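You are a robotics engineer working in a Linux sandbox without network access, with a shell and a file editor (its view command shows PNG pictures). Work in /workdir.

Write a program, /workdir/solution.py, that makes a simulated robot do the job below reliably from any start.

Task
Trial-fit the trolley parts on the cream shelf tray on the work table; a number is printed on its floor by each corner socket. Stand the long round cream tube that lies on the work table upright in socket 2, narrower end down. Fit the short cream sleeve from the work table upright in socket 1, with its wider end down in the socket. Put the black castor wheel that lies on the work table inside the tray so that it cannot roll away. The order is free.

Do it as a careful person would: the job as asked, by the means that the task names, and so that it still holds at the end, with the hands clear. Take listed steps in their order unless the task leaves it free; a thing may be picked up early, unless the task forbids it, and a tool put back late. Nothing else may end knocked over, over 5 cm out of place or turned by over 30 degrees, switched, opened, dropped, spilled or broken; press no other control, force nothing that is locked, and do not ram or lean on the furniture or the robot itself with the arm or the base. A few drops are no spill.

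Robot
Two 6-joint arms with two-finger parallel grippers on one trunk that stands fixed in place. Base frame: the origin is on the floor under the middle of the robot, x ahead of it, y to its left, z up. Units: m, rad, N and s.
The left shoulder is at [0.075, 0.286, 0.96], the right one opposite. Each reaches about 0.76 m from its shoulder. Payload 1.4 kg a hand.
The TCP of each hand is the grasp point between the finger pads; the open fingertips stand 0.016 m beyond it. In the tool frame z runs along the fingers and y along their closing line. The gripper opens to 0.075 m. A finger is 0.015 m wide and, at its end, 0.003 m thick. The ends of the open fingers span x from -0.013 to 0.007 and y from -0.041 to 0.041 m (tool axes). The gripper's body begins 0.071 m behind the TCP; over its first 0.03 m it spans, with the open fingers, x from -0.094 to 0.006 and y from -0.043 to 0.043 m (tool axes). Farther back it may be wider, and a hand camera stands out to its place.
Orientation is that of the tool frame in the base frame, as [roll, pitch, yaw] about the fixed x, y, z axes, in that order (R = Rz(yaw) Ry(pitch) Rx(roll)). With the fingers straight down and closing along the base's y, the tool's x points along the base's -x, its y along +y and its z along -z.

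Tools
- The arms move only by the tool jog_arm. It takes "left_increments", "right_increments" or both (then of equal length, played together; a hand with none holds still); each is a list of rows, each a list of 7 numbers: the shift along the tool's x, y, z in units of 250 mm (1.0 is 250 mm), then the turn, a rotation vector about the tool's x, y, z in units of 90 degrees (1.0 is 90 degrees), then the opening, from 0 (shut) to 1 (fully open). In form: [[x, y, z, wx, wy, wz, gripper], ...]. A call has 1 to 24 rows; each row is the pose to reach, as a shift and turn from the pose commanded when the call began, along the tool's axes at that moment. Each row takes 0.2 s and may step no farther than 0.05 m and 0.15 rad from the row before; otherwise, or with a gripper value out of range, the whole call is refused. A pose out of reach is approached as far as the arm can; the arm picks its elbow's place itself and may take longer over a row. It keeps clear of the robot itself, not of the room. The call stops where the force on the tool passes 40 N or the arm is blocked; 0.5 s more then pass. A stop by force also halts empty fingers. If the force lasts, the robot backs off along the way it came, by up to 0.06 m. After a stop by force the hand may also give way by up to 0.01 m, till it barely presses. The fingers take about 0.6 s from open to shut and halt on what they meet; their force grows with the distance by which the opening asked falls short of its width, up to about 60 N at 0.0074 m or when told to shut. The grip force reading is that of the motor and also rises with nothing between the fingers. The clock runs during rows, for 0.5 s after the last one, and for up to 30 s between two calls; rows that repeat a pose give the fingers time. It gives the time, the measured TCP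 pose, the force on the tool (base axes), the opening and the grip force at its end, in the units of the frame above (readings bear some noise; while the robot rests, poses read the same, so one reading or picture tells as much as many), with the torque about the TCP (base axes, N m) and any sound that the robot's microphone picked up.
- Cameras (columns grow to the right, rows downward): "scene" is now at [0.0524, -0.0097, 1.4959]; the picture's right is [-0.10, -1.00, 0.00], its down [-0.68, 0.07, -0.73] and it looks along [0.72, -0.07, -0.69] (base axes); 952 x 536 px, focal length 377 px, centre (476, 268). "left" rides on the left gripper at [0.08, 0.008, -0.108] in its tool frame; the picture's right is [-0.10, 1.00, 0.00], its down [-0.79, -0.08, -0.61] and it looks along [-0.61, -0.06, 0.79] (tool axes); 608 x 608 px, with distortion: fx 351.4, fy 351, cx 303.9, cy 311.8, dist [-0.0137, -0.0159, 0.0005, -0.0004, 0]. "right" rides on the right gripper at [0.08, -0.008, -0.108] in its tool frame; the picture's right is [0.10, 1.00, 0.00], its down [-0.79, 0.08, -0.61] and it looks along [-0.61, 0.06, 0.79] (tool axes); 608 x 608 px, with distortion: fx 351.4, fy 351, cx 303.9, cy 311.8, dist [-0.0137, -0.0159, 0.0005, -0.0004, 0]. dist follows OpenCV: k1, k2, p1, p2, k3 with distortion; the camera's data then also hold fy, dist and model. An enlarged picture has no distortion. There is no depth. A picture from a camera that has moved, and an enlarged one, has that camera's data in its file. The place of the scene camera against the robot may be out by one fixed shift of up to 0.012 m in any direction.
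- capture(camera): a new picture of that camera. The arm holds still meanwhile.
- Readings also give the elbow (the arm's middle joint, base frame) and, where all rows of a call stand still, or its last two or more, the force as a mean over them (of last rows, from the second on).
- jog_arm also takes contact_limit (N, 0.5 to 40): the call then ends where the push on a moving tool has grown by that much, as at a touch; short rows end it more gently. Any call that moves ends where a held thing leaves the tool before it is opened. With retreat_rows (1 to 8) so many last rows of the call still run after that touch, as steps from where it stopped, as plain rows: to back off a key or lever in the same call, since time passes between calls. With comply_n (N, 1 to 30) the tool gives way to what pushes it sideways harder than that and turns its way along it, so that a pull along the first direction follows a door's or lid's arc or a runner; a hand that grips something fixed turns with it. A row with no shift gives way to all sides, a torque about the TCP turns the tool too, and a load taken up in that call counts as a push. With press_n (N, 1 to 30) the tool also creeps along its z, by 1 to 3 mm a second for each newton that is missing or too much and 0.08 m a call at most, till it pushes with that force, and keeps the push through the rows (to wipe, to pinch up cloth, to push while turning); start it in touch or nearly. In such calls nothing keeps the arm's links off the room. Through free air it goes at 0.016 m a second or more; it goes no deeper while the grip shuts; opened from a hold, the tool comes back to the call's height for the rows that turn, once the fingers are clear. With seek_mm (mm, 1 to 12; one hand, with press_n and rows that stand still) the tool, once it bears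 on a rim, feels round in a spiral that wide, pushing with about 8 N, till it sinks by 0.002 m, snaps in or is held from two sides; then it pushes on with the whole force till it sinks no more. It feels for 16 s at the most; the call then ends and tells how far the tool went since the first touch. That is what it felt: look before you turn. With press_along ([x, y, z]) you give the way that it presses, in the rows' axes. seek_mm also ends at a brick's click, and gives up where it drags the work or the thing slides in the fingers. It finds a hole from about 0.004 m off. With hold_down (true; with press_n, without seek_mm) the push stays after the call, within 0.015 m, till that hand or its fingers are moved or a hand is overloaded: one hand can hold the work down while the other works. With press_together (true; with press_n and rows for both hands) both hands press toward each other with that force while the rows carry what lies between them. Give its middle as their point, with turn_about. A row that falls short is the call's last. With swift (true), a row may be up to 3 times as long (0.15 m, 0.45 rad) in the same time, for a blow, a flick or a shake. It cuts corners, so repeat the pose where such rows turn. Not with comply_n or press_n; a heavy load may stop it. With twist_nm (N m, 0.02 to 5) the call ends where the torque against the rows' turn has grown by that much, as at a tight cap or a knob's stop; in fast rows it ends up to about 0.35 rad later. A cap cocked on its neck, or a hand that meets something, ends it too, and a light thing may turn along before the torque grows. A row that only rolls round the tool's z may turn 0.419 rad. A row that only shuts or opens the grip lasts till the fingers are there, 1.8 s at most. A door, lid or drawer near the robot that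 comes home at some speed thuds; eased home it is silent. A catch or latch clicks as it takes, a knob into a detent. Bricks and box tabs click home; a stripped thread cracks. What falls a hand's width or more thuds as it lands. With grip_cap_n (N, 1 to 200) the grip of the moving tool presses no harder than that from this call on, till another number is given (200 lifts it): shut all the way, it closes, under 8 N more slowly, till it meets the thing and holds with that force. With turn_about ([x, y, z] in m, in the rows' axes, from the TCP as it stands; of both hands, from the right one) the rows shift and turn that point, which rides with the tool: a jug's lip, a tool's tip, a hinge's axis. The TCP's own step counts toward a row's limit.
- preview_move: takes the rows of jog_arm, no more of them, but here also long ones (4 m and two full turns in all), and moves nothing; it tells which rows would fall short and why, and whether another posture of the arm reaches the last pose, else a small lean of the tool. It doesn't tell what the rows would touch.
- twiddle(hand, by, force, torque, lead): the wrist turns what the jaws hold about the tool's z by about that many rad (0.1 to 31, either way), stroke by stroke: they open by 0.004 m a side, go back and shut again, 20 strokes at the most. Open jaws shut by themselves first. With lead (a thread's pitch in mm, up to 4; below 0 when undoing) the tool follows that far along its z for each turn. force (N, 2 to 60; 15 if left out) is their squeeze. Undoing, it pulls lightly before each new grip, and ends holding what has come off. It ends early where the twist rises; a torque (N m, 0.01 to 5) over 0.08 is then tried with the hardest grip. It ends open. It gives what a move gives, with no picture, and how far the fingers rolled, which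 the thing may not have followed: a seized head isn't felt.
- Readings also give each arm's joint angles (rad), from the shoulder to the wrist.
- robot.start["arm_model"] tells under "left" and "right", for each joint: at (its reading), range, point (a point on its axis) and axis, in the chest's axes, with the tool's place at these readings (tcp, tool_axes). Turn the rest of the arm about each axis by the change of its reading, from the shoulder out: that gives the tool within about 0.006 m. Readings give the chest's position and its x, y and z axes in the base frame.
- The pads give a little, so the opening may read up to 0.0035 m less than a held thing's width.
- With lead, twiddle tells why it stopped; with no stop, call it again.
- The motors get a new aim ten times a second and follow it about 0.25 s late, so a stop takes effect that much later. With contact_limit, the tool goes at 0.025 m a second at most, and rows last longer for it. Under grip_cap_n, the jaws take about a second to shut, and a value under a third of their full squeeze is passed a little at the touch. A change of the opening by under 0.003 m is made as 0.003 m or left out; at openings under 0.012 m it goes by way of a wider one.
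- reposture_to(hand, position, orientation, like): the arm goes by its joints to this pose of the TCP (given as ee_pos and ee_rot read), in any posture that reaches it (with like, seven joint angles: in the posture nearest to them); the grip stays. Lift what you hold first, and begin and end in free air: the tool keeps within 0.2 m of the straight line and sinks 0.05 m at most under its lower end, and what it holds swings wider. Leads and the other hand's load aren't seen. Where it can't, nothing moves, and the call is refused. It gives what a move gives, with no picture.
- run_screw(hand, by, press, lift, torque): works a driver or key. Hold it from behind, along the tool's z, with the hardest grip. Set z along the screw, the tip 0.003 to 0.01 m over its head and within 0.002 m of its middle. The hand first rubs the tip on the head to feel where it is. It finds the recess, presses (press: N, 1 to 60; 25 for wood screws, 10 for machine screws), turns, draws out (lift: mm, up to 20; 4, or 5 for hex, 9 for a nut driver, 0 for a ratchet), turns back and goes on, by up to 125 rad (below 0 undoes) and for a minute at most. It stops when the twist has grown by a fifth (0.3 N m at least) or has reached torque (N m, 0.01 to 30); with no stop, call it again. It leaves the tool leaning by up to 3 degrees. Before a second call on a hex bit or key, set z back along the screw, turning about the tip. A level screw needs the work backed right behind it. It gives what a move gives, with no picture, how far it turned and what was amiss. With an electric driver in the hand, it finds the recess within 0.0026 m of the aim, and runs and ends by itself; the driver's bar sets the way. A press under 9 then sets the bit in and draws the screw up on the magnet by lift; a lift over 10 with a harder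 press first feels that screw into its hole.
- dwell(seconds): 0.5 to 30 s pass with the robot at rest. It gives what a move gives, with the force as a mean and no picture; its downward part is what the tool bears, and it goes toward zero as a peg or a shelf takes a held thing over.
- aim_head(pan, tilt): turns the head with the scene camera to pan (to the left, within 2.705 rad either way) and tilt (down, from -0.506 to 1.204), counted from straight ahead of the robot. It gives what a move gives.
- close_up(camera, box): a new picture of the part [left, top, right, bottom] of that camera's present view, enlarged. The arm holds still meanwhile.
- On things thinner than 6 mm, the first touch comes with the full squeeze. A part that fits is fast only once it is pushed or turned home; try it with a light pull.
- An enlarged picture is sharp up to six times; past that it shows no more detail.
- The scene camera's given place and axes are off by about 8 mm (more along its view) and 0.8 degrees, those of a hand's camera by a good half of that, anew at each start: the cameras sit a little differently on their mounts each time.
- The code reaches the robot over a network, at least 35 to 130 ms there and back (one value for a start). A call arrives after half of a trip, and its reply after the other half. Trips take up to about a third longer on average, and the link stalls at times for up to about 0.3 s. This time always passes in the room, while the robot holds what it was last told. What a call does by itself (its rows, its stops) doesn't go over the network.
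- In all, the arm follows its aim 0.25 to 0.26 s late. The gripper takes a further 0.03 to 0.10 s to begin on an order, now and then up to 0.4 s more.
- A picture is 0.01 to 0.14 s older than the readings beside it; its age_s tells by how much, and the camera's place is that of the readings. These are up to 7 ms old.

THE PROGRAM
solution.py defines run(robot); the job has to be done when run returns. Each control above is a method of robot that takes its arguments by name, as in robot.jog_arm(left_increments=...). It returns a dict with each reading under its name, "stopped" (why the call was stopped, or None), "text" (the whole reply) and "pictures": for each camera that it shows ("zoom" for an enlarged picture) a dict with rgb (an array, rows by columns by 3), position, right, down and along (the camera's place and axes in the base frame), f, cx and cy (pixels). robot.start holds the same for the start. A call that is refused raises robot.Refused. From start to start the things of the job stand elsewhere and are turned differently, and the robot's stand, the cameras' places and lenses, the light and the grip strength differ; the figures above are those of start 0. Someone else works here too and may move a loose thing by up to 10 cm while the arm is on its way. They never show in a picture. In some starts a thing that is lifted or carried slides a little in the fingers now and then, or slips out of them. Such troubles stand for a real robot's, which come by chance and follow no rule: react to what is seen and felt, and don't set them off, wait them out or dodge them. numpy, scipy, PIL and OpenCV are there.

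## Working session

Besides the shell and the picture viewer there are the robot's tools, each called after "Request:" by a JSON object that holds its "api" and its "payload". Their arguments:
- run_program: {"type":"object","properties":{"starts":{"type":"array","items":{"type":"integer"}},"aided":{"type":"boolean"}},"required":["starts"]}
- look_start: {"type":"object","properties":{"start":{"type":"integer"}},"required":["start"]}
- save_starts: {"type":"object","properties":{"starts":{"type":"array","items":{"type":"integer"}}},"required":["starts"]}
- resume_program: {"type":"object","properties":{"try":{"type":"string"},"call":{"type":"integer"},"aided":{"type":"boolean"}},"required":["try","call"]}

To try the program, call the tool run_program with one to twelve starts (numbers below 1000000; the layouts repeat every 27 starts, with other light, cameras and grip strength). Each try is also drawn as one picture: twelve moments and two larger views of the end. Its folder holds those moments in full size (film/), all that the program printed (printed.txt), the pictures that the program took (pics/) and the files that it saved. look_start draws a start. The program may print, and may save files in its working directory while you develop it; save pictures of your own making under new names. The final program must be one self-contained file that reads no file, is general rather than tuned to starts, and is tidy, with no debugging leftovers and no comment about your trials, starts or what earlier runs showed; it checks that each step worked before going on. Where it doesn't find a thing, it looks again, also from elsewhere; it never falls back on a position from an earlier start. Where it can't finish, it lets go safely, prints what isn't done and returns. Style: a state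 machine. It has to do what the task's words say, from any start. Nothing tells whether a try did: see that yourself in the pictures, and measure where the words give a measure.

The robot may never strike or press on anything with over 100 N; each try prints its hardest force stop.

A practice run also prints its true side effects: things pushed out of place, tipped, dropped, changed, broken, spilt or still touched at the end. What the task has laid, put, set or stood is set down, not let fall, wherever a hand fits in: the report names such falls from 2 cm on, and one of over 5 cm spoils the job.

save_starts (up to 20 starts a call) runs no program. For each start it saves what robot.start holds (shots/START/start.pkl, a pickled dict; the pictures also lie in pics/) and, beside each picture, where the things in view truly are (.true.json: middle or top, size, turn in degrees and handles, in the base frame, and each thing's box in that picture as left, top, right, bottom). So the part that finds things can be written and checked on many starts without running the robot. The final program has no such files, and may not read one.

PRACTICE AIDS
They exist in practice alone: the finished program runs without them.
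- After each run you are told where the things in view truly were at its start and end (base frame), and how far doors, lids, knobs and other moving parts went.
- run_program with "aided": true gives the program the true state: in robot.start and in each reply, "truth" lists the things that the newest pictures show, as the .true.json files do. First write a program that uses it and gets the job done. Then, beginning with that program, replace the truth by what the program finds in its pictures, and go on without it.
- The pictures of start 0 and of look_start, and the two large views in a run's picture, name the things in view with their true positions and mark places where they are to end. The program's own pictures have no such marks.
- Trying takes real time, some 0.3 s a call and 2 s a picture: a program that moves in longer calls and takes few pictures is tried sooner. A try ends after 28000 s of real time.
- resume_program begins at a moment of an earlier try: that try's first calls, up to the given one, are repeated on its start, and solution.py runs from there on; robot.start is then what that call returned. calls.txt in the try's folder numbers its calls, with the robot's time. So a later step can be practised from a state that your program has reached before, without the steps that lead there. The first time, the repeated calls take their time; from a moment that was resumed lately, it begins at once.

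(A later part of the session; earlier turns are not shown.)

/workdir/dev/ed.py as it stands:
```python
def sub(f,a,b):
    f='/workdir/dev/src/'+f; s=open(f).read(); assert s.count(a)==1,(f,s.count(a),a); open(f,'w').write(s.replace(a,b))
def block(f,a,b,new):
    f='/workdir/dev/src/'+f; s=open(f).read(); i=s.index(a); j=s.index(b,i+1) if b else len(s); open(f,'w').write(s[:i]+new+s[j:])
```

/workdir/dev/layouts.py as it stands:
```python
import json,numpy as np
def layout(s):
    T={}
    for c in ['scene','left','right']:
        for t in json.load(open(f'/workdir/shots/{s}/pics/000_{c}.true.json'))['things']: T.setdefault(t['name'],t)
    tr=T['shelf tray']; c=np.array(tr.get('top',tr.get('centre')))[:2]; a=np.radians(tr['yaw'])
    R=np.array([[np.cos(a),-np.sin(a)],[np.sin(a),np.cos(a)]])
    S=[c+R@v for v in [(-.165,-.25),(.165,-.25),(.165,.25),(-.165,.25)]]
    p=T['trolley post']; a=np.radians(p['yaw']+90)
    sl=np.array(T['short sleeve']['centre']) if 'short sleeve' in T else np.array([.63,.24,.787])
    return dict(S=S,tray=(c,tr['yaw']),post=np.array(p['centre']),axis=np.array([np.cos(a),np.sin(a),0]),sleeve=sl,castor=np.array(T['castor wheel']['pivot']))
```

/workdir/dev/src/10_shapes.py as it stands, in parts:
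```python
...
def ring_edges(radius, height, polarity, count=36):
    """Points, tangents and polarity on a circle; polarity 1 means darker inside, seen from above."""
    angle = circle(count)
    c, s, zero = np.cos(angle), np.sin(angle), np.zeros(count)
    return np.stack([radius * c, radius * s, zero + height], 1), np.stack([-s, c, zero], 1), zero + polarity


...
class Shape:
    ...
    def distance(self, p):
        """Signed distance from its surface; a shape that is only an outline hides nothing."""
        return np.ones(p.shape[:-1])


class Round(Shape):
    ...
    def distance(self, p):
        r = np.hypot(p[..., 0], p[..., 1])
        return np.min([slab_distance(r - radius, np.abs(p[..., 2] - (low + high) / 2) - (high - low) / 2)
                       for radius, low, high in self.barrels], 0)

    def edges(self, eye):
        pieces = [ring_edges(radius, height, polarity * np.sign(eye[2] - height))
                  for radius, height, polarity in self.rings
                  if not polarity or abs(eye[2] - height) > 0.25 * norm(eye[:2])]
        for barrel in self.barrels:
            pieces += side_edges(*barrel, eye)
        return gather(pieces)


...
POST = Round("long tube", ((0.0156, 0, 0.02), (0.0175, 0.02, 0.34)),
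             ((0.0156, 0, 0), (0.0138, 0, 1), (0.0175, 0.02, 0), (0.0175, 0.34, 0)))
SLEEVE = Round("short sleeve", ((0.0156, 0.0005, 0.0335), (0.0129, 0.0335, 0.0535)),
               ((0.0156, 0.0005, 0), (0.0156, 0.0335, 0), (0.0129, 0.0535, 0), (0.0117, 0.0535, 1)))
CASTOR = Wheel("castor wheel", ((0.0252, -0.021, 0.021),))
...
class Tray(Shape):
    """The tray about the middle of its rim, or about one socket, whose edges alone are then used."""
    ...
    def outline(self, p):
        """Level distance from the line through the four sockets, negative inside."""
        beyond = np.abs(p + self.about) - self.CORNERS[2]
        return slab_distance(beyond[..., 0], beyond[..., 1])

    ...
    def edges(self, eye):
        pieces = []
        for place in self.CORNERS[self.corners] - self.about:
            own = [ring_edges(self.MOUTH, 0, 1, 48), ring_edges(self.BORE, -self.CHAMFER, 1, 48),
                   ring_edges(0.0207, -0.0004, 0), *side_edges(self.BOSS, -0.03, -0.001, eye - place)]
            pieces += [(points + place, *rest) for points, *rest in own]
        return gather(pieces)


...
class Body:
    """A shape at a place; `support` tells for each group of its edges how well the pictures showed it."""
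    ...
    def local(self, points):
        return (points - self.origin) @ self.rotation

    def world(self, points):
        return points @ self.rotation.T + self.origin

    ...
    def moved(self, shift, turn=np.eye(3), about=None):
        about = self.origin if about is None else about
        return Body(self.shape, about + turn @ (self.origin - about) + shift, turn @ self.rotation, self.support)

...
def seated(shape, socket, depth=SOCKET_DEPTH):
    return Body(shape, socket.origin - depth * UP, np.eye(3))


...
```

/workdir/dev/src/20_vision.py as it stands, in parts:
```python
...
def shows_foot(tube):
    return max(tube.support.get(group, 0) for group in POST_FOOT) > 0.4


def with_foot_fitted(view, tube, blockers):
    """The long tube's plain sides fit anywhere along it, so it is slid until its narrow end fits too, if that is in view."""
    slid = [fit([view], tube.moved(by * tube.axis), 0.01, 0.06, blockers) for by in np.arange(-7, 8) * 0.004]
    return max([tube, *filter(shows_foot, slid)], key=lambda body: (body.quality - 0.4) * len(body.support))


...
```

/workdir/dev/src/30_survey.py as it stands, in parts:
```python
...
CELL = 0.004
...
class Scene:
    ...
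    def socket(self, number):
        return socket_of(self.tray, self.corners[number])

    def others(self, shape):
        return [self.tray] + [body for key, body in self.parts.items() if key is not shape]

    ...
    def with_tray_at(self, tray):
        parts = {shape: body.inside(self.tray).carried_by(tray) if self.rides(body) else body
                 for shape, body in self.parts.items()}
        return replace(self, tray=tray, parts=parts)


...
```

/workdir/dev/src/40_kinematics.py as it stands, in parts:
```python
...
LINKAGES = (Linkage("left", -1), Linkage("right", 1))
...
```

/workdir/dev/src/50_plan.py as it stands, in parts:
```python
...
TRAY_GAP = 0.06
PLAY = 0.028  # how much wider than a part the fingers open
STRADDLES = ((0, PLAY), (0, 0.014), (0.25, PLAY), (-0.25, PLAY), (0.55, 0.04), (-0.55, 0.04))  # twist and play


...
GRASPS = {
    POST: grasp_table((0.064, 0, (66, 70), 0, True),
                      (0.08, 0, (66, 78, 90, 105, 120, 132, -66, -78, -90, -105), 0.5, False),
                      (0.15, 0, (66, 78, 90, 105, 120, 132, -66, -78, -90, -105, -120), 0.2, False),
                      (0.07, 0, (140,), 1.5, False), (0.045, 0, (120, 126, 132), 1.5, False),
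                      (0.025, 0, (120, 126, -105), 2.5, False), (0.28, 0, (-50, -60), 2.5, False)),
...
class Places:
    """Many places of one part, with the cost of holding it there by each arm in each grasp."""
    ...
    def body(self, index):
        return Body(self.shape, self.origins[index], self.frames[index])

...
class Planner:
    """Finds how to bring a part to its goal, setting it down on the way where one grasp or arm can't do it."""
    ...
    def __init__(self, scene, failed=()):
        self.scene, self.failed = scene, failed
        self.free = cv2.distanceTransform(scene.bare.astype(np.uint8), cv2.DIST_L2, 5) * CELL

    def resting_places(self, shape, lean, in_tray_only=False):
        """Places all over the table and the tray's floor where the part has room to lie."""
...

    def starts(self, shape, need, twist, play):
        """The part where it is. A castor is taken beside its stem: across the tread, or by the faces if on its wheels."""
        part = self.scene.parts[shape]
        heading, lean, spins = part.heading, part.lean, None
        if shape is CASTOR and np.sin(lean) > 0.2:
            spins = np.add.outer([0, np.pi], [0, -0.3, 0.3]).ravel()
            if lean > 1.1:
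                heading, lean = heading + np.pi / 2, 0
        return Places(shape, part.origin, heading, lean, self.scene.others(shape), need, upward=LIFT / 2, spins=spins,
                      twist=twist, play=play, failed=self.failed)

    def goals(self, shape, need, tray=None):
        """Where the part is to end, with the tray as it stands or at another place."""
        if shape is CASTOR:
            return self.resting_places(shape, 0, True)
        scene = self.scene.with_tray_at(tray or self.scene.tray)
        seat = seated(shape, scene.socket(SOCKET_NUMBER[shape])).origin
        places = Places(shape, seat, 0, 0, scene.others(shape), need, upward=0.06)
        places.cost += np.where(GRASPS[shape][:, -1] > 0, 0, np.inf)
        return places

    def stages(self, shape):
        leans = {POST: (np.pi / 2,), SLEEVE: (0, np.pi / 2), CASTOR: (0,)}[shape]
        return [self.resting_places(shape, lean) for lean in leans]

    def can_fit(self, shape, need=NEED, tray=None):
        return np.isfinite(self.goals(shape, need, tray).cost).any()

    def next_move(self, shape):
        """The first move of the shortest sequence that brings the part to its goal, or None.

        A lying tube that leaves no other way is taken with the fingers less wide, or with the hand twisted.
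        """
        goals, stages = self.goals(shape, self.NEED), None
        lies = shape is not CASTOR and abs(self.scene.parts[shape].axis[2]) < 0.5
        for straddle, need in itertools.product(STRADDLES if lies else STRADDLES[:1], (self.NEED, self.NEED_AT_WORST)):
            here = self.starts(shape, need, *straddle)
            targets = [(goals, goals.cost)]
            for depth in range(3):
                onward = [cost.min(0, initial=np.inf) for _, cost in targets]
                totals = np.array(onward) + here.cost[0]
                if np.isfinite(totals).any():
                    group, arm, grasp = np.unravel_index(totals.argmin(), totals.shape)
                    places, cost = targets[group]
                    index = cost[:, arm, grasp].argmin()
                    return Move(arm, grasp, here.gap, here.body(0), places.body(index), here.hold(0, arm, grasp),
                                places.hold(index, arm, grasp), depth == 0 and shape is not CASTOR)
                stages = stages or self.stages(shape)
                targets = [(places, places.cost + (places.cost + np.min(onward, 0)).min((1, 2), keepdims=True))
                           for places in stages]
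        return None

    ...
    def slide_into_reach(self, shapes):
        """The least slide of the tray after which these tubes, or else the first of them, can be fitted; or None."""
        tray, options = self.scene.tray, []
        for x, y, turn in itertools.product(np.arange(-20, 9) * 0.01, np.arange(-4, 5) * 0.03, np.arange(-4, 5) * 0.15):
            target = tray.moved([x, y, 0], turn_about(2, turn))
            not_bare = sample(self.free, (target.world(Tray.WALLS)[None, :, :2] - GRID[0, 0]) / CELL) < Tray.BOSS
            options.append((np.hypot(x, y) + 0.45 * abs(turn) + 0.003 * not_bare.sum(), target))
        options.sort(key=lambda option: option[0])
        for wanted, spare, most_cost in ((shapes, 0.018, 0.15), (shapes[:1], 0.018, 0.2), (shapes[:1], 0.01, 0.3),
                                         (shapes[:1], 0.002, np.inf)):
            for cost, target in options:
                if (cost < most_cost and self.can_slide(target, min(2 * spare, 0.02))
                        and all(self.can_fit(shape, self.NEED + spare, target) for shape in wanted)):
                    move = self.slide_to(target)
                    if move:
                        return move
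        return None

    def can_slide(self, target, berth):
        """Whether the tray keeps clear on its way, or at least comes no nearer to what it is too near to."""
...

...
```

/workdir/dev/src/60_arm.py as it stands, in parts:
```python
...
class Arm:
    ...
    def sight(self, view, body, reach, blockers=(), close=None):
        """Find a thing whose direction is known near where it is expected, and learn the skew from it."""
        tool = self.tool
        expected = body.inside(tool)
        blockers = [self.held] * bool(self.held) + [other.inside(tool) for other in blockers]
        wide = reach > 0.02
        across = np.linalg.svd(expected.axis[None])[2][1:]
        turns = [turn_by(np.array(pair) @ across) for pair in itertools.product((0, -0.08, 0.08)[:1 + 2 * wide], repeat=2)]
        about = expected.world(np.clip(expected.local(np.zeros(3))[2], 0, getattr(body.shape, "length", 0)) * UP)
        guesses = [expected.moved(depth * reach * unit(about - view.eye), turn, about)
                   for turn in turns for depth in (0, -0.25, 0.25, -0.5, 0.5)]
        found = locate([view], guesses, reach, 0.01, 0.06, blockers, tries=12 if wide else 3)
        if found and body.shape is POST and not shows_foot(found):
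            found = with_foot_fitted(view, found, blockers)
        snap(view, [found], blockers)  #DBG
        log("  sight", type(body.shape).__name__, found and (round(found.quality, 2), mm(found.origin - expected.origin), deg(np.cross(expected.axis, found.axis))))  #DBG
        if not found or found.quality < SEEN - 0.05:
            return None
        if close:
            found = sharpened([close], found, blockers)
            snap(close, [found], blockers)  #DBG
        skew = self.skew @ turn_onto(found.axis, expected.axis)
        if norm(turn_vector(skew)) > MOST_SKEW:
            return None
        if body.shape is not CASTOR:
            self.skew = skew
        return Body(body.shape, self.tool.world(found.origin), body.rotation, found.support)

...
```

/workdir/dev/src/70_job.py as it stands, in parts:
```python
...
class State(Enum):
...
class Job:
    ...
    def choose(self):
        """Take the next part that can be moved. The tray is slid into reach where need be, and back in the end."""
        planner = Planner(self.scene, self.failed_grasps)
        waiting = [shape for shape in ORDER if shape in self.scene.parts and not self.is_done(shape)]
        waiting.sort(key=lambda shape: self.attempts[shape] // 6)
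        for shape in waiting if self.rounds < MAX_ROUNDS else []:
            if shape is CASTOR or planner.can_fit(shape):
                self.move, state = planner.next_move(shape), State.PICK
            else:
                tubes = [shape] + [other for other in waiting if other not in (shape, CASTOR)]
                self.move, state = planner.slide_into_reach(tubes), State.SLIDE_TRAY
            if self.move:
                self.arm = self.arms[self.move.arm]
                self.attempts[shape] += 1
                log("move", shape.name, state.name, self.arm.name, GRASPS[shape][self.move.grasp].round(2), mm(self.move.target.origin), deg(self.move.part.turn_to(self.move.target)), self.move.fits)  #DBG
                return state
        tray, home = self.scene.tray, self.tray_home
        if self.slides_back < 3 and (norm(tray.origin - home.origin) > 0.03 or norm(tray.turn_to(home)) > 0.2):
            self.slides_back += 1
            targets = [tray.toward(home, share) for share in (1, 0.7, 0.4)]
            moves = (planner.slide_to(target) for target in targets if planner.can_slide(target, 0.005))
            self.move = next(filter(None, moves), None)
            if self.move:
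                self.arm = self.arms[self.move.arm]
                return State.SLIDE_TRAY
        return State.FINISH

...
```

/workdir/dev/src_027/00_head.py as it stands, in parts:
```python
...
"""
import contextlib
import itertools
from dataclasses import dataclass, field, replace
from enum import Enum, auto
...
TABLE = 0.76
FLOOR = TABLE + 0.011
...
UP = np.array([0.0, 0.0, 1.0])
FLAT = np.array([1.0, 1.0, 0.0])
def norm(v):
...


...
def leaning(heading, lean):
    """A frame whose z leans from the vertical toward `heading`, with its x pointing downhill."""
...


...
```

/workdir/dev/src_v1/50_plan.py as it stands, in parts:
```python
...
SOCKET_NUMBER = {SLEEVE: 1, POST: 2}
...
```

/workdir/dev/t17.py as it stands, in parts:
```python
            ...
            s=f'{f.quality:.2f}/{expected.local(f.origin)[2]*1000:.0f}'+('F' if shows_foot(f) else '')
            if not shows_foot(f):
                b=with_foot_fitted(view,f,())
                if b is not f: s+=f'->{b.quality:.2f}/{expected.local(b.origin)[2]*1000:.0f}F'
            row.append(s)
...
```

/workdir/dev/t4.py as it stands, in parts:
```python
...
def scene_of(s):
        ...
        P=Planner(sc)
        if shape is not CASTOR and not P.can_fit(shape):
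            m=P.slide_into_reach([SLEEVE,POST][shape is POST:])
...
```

View /tmp/m.png

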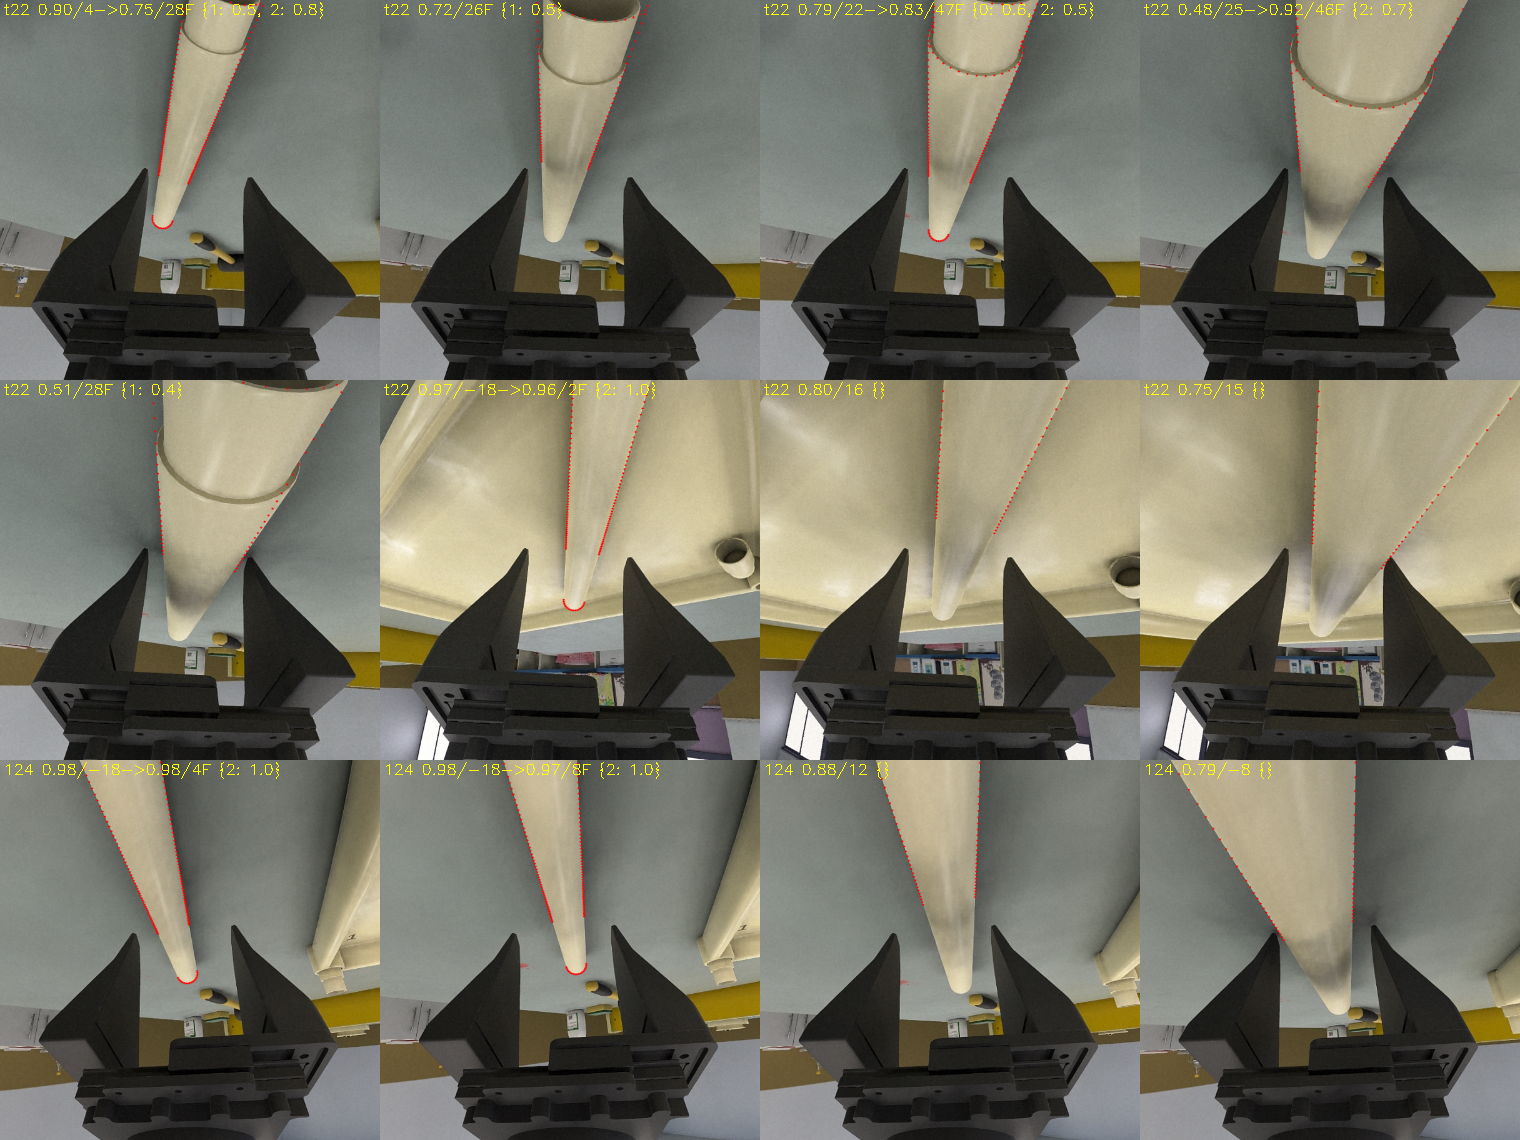

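```bash
cd /workdir; cat > /tmp/e.py <<'E'
import sys; sys.path.insert(0,'/workdir/dev')
from ed import *
sub('10_shapes.py','''        pieces = [ring_edges(radius, height, polarity * np.sign(eye[2] - height))
                  for radius, height, polarity in self.rings
                  if not polarity or abs(eye[2] - height) > 0.25 * norm(eye[:2])]
''','''        pieces = []
        for radius, height, polarity in self.rings:
            edge_on = polarity and abs(eye[2] - height) < 0.25 * norm(eye[:2])
            pieces.append(ring_edges(radius, height, polarity * np.sign(eye[2] - height), 0 if edge_on else 36))
''')
sub('20_vision.py','np.arange(-7, 8) * 0.004','np.arange(-11, 12) * 0.004')
sub('60_arm.py','if found and body.shape is POST and not shows_foot(found):','if found and body.shape is POST:')
E
python /tmp/e.py; dev/build.sh; cd dev; sed -i 's/            if not shows_foot(f):/            if True:/; s/if b is not f: s+=/if abs(expected.local(b.origin)[2]-expected.local(f.origin)[2])>.003 or shows_foot(b)!=shows_foot(f): s+=/' t17.py
(python -W error t17.py 028_start114 028_start9 028_start22 027_start134 027_start109 > /tmp/a.txt &  python t17.py 027_start110 027_start120 027_start124 027_start126 027_start129 027_start131 > /tmp/b.txt; wait) 2>&1 | grep -v -i -E 'resource|open\(|unclosed|ignored|traceback' | head; cat /tmp/a.txt /tmp/b.txt | grep -E -- '->|0.15'
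```

```text
1945 ../solution.py
  File "/workdir/dev/dbg.py", line 2, in <genexpr>
  File "/workdir/dev/dbg.py", line 2, in <genexpr>
  File "/workdir/dev/dbg.py", line 2, in <genexpr>
  File "/workdir/dev/dbg.py", line 2, in <genexpr>
  File "/workdir/dev/dbg.py", line 2, in <genexpr>
  File "/workdir/dev/dbg.py", line 2, in <genexpr>
  File "/workdir/dev/dbg.py", line 2, in <genexpr>
  File "/workdir/dev/dbg.py", line 2, in <genexpr>
  File "/workdir/dev/t17.py", line 6, in <module>
  File "/workdir/dev/hh.py", line 15, in picnum
028_start114 0.15 2.09 0.27/6
028_start9 0.15 2.09 0.95/-11 0.73/9 0.65/24
028_start9 0.08 2.09 0.54/-27->0.68/-18F 0.64/-26->0.74/-19F
028_start22 0.15 2.09 0.90/4->0.78/48F 0.72/26F->0.79/47F 0.79/22->0.83/47F 0.48/25->0.92/46F 0.51/28F->0.86/46F
028_start22 0.15 2.09 0.97/-18 0.80/16 0.75/15
027_start134 0.08 2.09 0.80/8F 0.70/3->0.79/6F 0.70/3->0.78/5F
027_start109 0.15 1.83 0.97/-5 0.97/-7 0.97/-23 0.98/-26 0.97/9
027_start124 0.15 2.09 0.98/-18 0.98/-18 0.88/12 0.79/-8 0.80/-9 0.80/-7
027_start131 0.15 2.09 0.97/-18 0.98/23 0.78/13
027_start131 0.15 2.09 0.98/10 0.97/-0 0.90/20 0.77/-1
```

```bash
cd /workdir/dev; cat > t19.py <<'E'
from t4 import *
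import collections
rng=np.random.default_rng(int(sys.argv[1])); N=int(sys.argv[2])
def gap(tray,b): return tray.distance(b.world(b.shape.skin)+0.004*UP).min()
def inside(sc,shape,roll):
    tray=sc.tray
    for _ in range(2000):
        c=tray.world(rng.uniform(-1,1,3)*Tray.CORNERS[2]); c[2]=FLOOR+shape.radius
        h=rng.uniform(0,2*np.pi)
        if roll==2: h=np.arctan2(tray.rotation[1,1],tray.rotation[0,1])+np.pi*rng.integers(2)
        R=leaning(h,np.pi/2); b=Body(shape,c-shape.length/2*R[:,2],R)
        if gap(tray,b)<0.001 or (tray.shape.outline(tray.local(b.world(shape.spine)))>0).any(): continue
        d=R[:,1]*rng.choice([-1,1])*0.001
        while roll and gap(tray,b.moved(d))>0.0005: b=b.moved(d)
        return b
def propped(sc):
    tray=sc.tray
    for _ in range(5000):
        c=tray.world(rng.uniform(-1.2,1.2,3)*Tray.CORNERS[2]); h=rng.uniform(0,2*np.pi); best=None
        for slope in np.arange(-10,11)*.025:
            R=leaning(h,np.pi/2-slope); b=Body(POST,c*FLAT+.9*UP-.17*R[:,2],R)
            for _ in range(12):
                sk=b.world(POST.skin[::3]); b=b.moved(-UP*min(tray.distance(sk).min(),sk[:,2].min()-TABLE))
            z=b.world(.17*UP)[2]
            if best is None or z<best[0]: best=(z,b)
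        if best[0]>.795: return best[1]
cnt=collections.Counter()
for s in range(27):
    base=scene_of(s)
    for shape,kind in ((POST,0),(POST,1),(POST,2),(POST,3),(SLEEVE,0),(SLEEVE,1),(SLEEVE,2)):
        for k in range(N):
            nb=propped(base) if kind==3 else inside(base,shape,kind)
            sc=replace(base,parts={shape:nb}); P=Planner(sc)
            k=next((i for i,st in enumerate(STRADDLES) if np.isfinite(P.starts(shape,P.NEED_AT_WORST,*st).cost).any()),None)
            if k is None:
                far=min(norm((nb.world(shape.spine)-L.base)*FLAT).min() for L in LINKAGES)
                k='far' if far>.62 else 'X'
            cnt[shape.name[:2],kind,k]+=1
for key in sorted(cnt,key=str): print(key,cnt[key],end='; ')
E
time python t19.py 1 3
```

```text
('lo', 0, 'far') 10; ('lo', 0, 0) 67; ('lo', 0, 2) 3; ('lo', 0, 5) 1; ('lo', 1, 'X') 5; ('lo', 1, 'far') 8; ('lo', 1, 0) 63; ('lo', 1, 1) 4; ('lo', 1, 2) 1; ('lo', 2, 'X') 53; ('lo', 2, 'far') 13; ('lo', 2, 0) 10; ('lo', 2, 1) 1; ('lo', 2, 4) 1; ('lo', 2, 5) 3; ('lo', 3, 'X') 3; ('lo', 3, 'far') 24; ('lo', 3, 0) 47; ('lo', 3, 2) 2; ('lo', 3, 4) 3; ('lo', 3, 5) 2; ('sh', 0, 'X') 2; ('sh', 0, 'far') 33; ('sh', 0, 0) 41; ('sh', 0, 1) 1; ('sh', 0, 2) 1; ('sh', 0, 3) 2; ('sh', 0, 4) 1; ('sh', 1, 'X') 17; ('sh', 1, 'far') 35; ('sh', 1, 0) 16; ('sh', 1, 1) 8; ('sh', 1, 2) 3; ('sh', 1, 4) 1; ('sh', 1, 5) 1; ('sh', 2, 'X') 35; ('sh', 2, 'far') 43; ('sh', 2, 0) 2; ('sh', 2, 1) 1; 
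real	0m11.084s
user	0m11.222s
sys	0m0.052s
```

```bash
cd /workdir; cat > /tmp/e.py <<'E'
import sys; sys.path.insert(0,'/workdir/dev')
from ed import *
f='50_plan.py'
sub('00_head.py','import contextlib\n','import contextlib\nimport functools\n')
sub(f,'''        self.free = cv2.distanceTransform(scene.bare.astype(np.uint8), cv2.DIST_L2, 5) * CELL
''','''
    @functools.cached_property
    def free(self):
        """For each cell of the grid, how far the bare table stretches around it."""
        return cv2.distanceTransform(self.scene.bare.astype(np.uint8), cv2.DIST_L2, 5) * CELL
''')
sub(f,'def starts(self, shape, need, twist, play):','def starts(self, shape, need, twist=0.0, play=PLAY):')
block(f,'    def goals(self','    def stages(self','''    def goals(self, shape, need):
        """Where the part is to end."""
        if shape is CASTOR:
            return self.resting_places(shape, 0, True)
        seat = seated(shape, self.scene.socket(SOCKET_NUMBER[shape])).origin
        places = Places(shape, seat, 0, 0, self.scene.others(shape), need, upward=0.06)
        places.cost += np.where(GRASPS[shape][:, -1] > 0, 0, np.inf)
        return places

''')
block(f,'    def can_fit(self','    def next_move(self','''    def in_reach(self, shape, need=NEED):
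        """Whether a tube's socket can be reached, and the tube itself if it has come to lie in the tray."""
        if not np.isfinite(self.goals(shape, need).cost).any():
            return False
        rides = self.scene.rides(self.scene.parts[shape])
        return not rides or np.isfinite(self.starts(shape, self.NEED_AT_WORST, play=NARROW_PLAY).cost).any()

''')
sub(f,'''PLAY = 0.028  # how much wider than a part the fingers open
STRADDLES = ((0, PLAY), (0, 0.014), (0.25, PLAY), (-0.25, PLAY), (0.55, 0.04), (-0.55, 0.04))  # twist and play
''','''NARROW_PLAY, PLAY, WIDE_PLAY = 0.014, 0.028, 0.04  # how much wider than a part the fingers open
STRADDLES = ((0, PLAY), (0, NARROW_PLAY), (0.25, PLAY), (-0.25, PLAY), (0.55, WIDE_PLAY), (-0.55, WIDE_PLAY))
''')
sub(f,'''                if (cost < most_cost and self.can_slide(target, min(2 * spare, 0.02))
                        and all(self.can_fit(shape, self.NEED + spare, target) for shape in wanted)):
''','''                after = Planner(self.scene.with_tray_at(target))
                if (cost < most_cost and self.can_slide(target, min(2 * spare, 0.02))
                        and all(after.in_reach(shape, self.NEED + spare) for shape in wanted)):
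''')
block('70_job.py','            if shape is CASTOR or planner.can_fit','            if self.move:\n                self.arm = self.arms[self.move.arm]\n                self.attempts','''            tubes = [shape] + [other for other in waiting if other not in (shape, CASTOR)]
            slide = shape is not CASTOR and not planner.in_reach(shape) and planner.slide_into_reach(tubes)
            self.move, state = (slide, State.SLIDE_TRAY) if slide else (planner.next_move(shape), State.PICK)
''')
E
python /tmp/e.py; dev/build.sh; cd dev; sed -i 's/P.can_fit/P.in_reach/' t4.py; sed -n '/def choose/,/return State.FINISH/p' src/70_job.py | head -20; (python t4.py 0 1 2 3 7 9 > /tmp/a.txt & python t4.py 10 13 18 24 26 > /tmp/b.txt; wait); cat /tmp/a.txt /tmp/b.txt
```

```text
1952 ../solution.py
    def choose(self):
        """Take the next part that can be moved. The tray is slid into reach where need be, and back in the end."""
        planner = Planner(self.scene, self.failed_grasps)
        waiting = [shape for shape in ORDER if shape in self.scene.parts and not self.is_done(shape)]
        waiting.sort(key=lambda shape: self.attempts[shape] // 6)
        for shape in waiting if self.rounds < MAX_ROUNDS else []:
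            tubes = [shape] + [other for other in waiting if other not in (shape, CASTOR)]
            slide = shape is not CASTOR and not planner.in_reach(shape) and planner.slide_into_reach(tubes)
            self.move, state = (slide, State.SLIDE_TRAY) if slide else (planner.next_move(shape), State.PICK)
            if self.move:
                self.arm = self.arms[self.move.arm]
                self.attempts[shape] += 1
                log("move", shape.name, state.name, self.arm.name, GRASPS[shape][self.move.grasp].round(2), mm(self.move.target.origin), deg(self.move.part.turn_to(self.move.target)), self.move.fits)  #DBG
                return state
        tray, home = self.scene.tray, self.tray_home
        if self.slides_back < 3 and (norm(tray.origin - home.origin) > 0.03 or norm(tray.turn_to(home)) > 0.2):
            self.slides_back += 1
            targets = [tray.toward(home, share) for share in (1, 0.7, 0.4)]
            moves = (planner.slide_to(target) for target in targets if planner.can_slide(target, 0.005))
            self.move = next(filter(None, moves), None)
0 ca:R0/30>[ .56 -.1 ]0T(56,29,61) sh:L47/45(57,29,60) lo:R150/120>[ .46 -.31]-90(66,33,59) lo:R64/66(58,79,80) 1s
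1 ca:R0/30>[.5 . ]0T(50,35,64) sh:L47/35(60,32,60) lo:R150/105>[ .39 -.21]-75(63,25,56) lo:R64/66(54,61,71) 2s
2 ca:R0/30>[ .6 -.1]0T(46,55,65) sh:L47/45(60,62,73) TRAY[-.07  .  ]0L[.51 .08] lo:R64/70(51,41,69) BACKL[.44 .08] 0s
3 ca:R0/30>[ .56 -.07]0T(45,46,63) sh:L47/35(62,37,54) lo:R150/105>[ .36 -.31]-90(48,25,49) lo:R64/66(45,61,77) 3s
7 ca:R0/15>[ .43 -.03]0T(47,50,62) TRAY[-.1  . ]0L[.45 .18] sh:R47/54(79,23,62) lo:R150/120>[.25 .11]0T(48,62,85) lo:L64/70(64,39,67) BACKL[.35 .18] 2s
9 ca:R0/30>[ .6 -.1]0T(46,54,65) TRAY[. .]17L[.54 .3 ] sh:L47/54(72,53,57) lo:R64/70(51,47,80) 1s
10 ca:R0/15>[ .5  -.17]0T(47,44,55) TRAY[-.06  .  ]0R[ .41 -.01] sh:L47/45(69,56,63) lo:R64/70(49,71,82) BACKR[ .35 -.01] 0s
13 ca:R0/0>[ .43 -.03]0T(53,48,74) TRAY[-.1  -.03]0R[ .46 -.14] sh:L47/35>[.46 .07]0T(49,21,58) sh:R47/54(80,40,62) lo:R150/120>[.25 .04]15T(61,43,74) lo:L64/70(68,38,67) BACKR[ .36 -.17] 4s
18 ca:R0/15>[.39 .  ]0T(49,43,62) TRAY[-.06  .06]0L[.46 .21] sh:L47/35>[.5  .14]0T(62,20,57) sh:R47/54(71,21,64) lo:R150/105>[ .29 -.17]-60(49,18,58) lo:L80/132>[.29 .42]90(77,74,61) lo:L64/70(36,55,68) BACKL[.4  .27] 6s
24 ca:R0/45>[.43 .21]0T(66,37,78) TRAY[-.04  .  ]-26L[.32 .45] sh:L47/35>[.29 .63]0(54,34,35) sh:L47/54(44,72,64) lo:R80/132>[ .39 -.14]60(69,31,69) lo:L64/66(88,56,56) BACKL[.34 .52] 6s
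26 ca:R0/15>[.36 .07]0T(51,40,69) TRAY[-.06 -.03]9R[ .38 -.05] sh:L47/35>[.46 .11]0T(68,51,58) sh:R47/54(73,30,64) lo:R150/120>[.25 .14]-15T(64,54,91) lo:L64/70(62,43,65) BACKR[ .35 -.1 ] 4s
```

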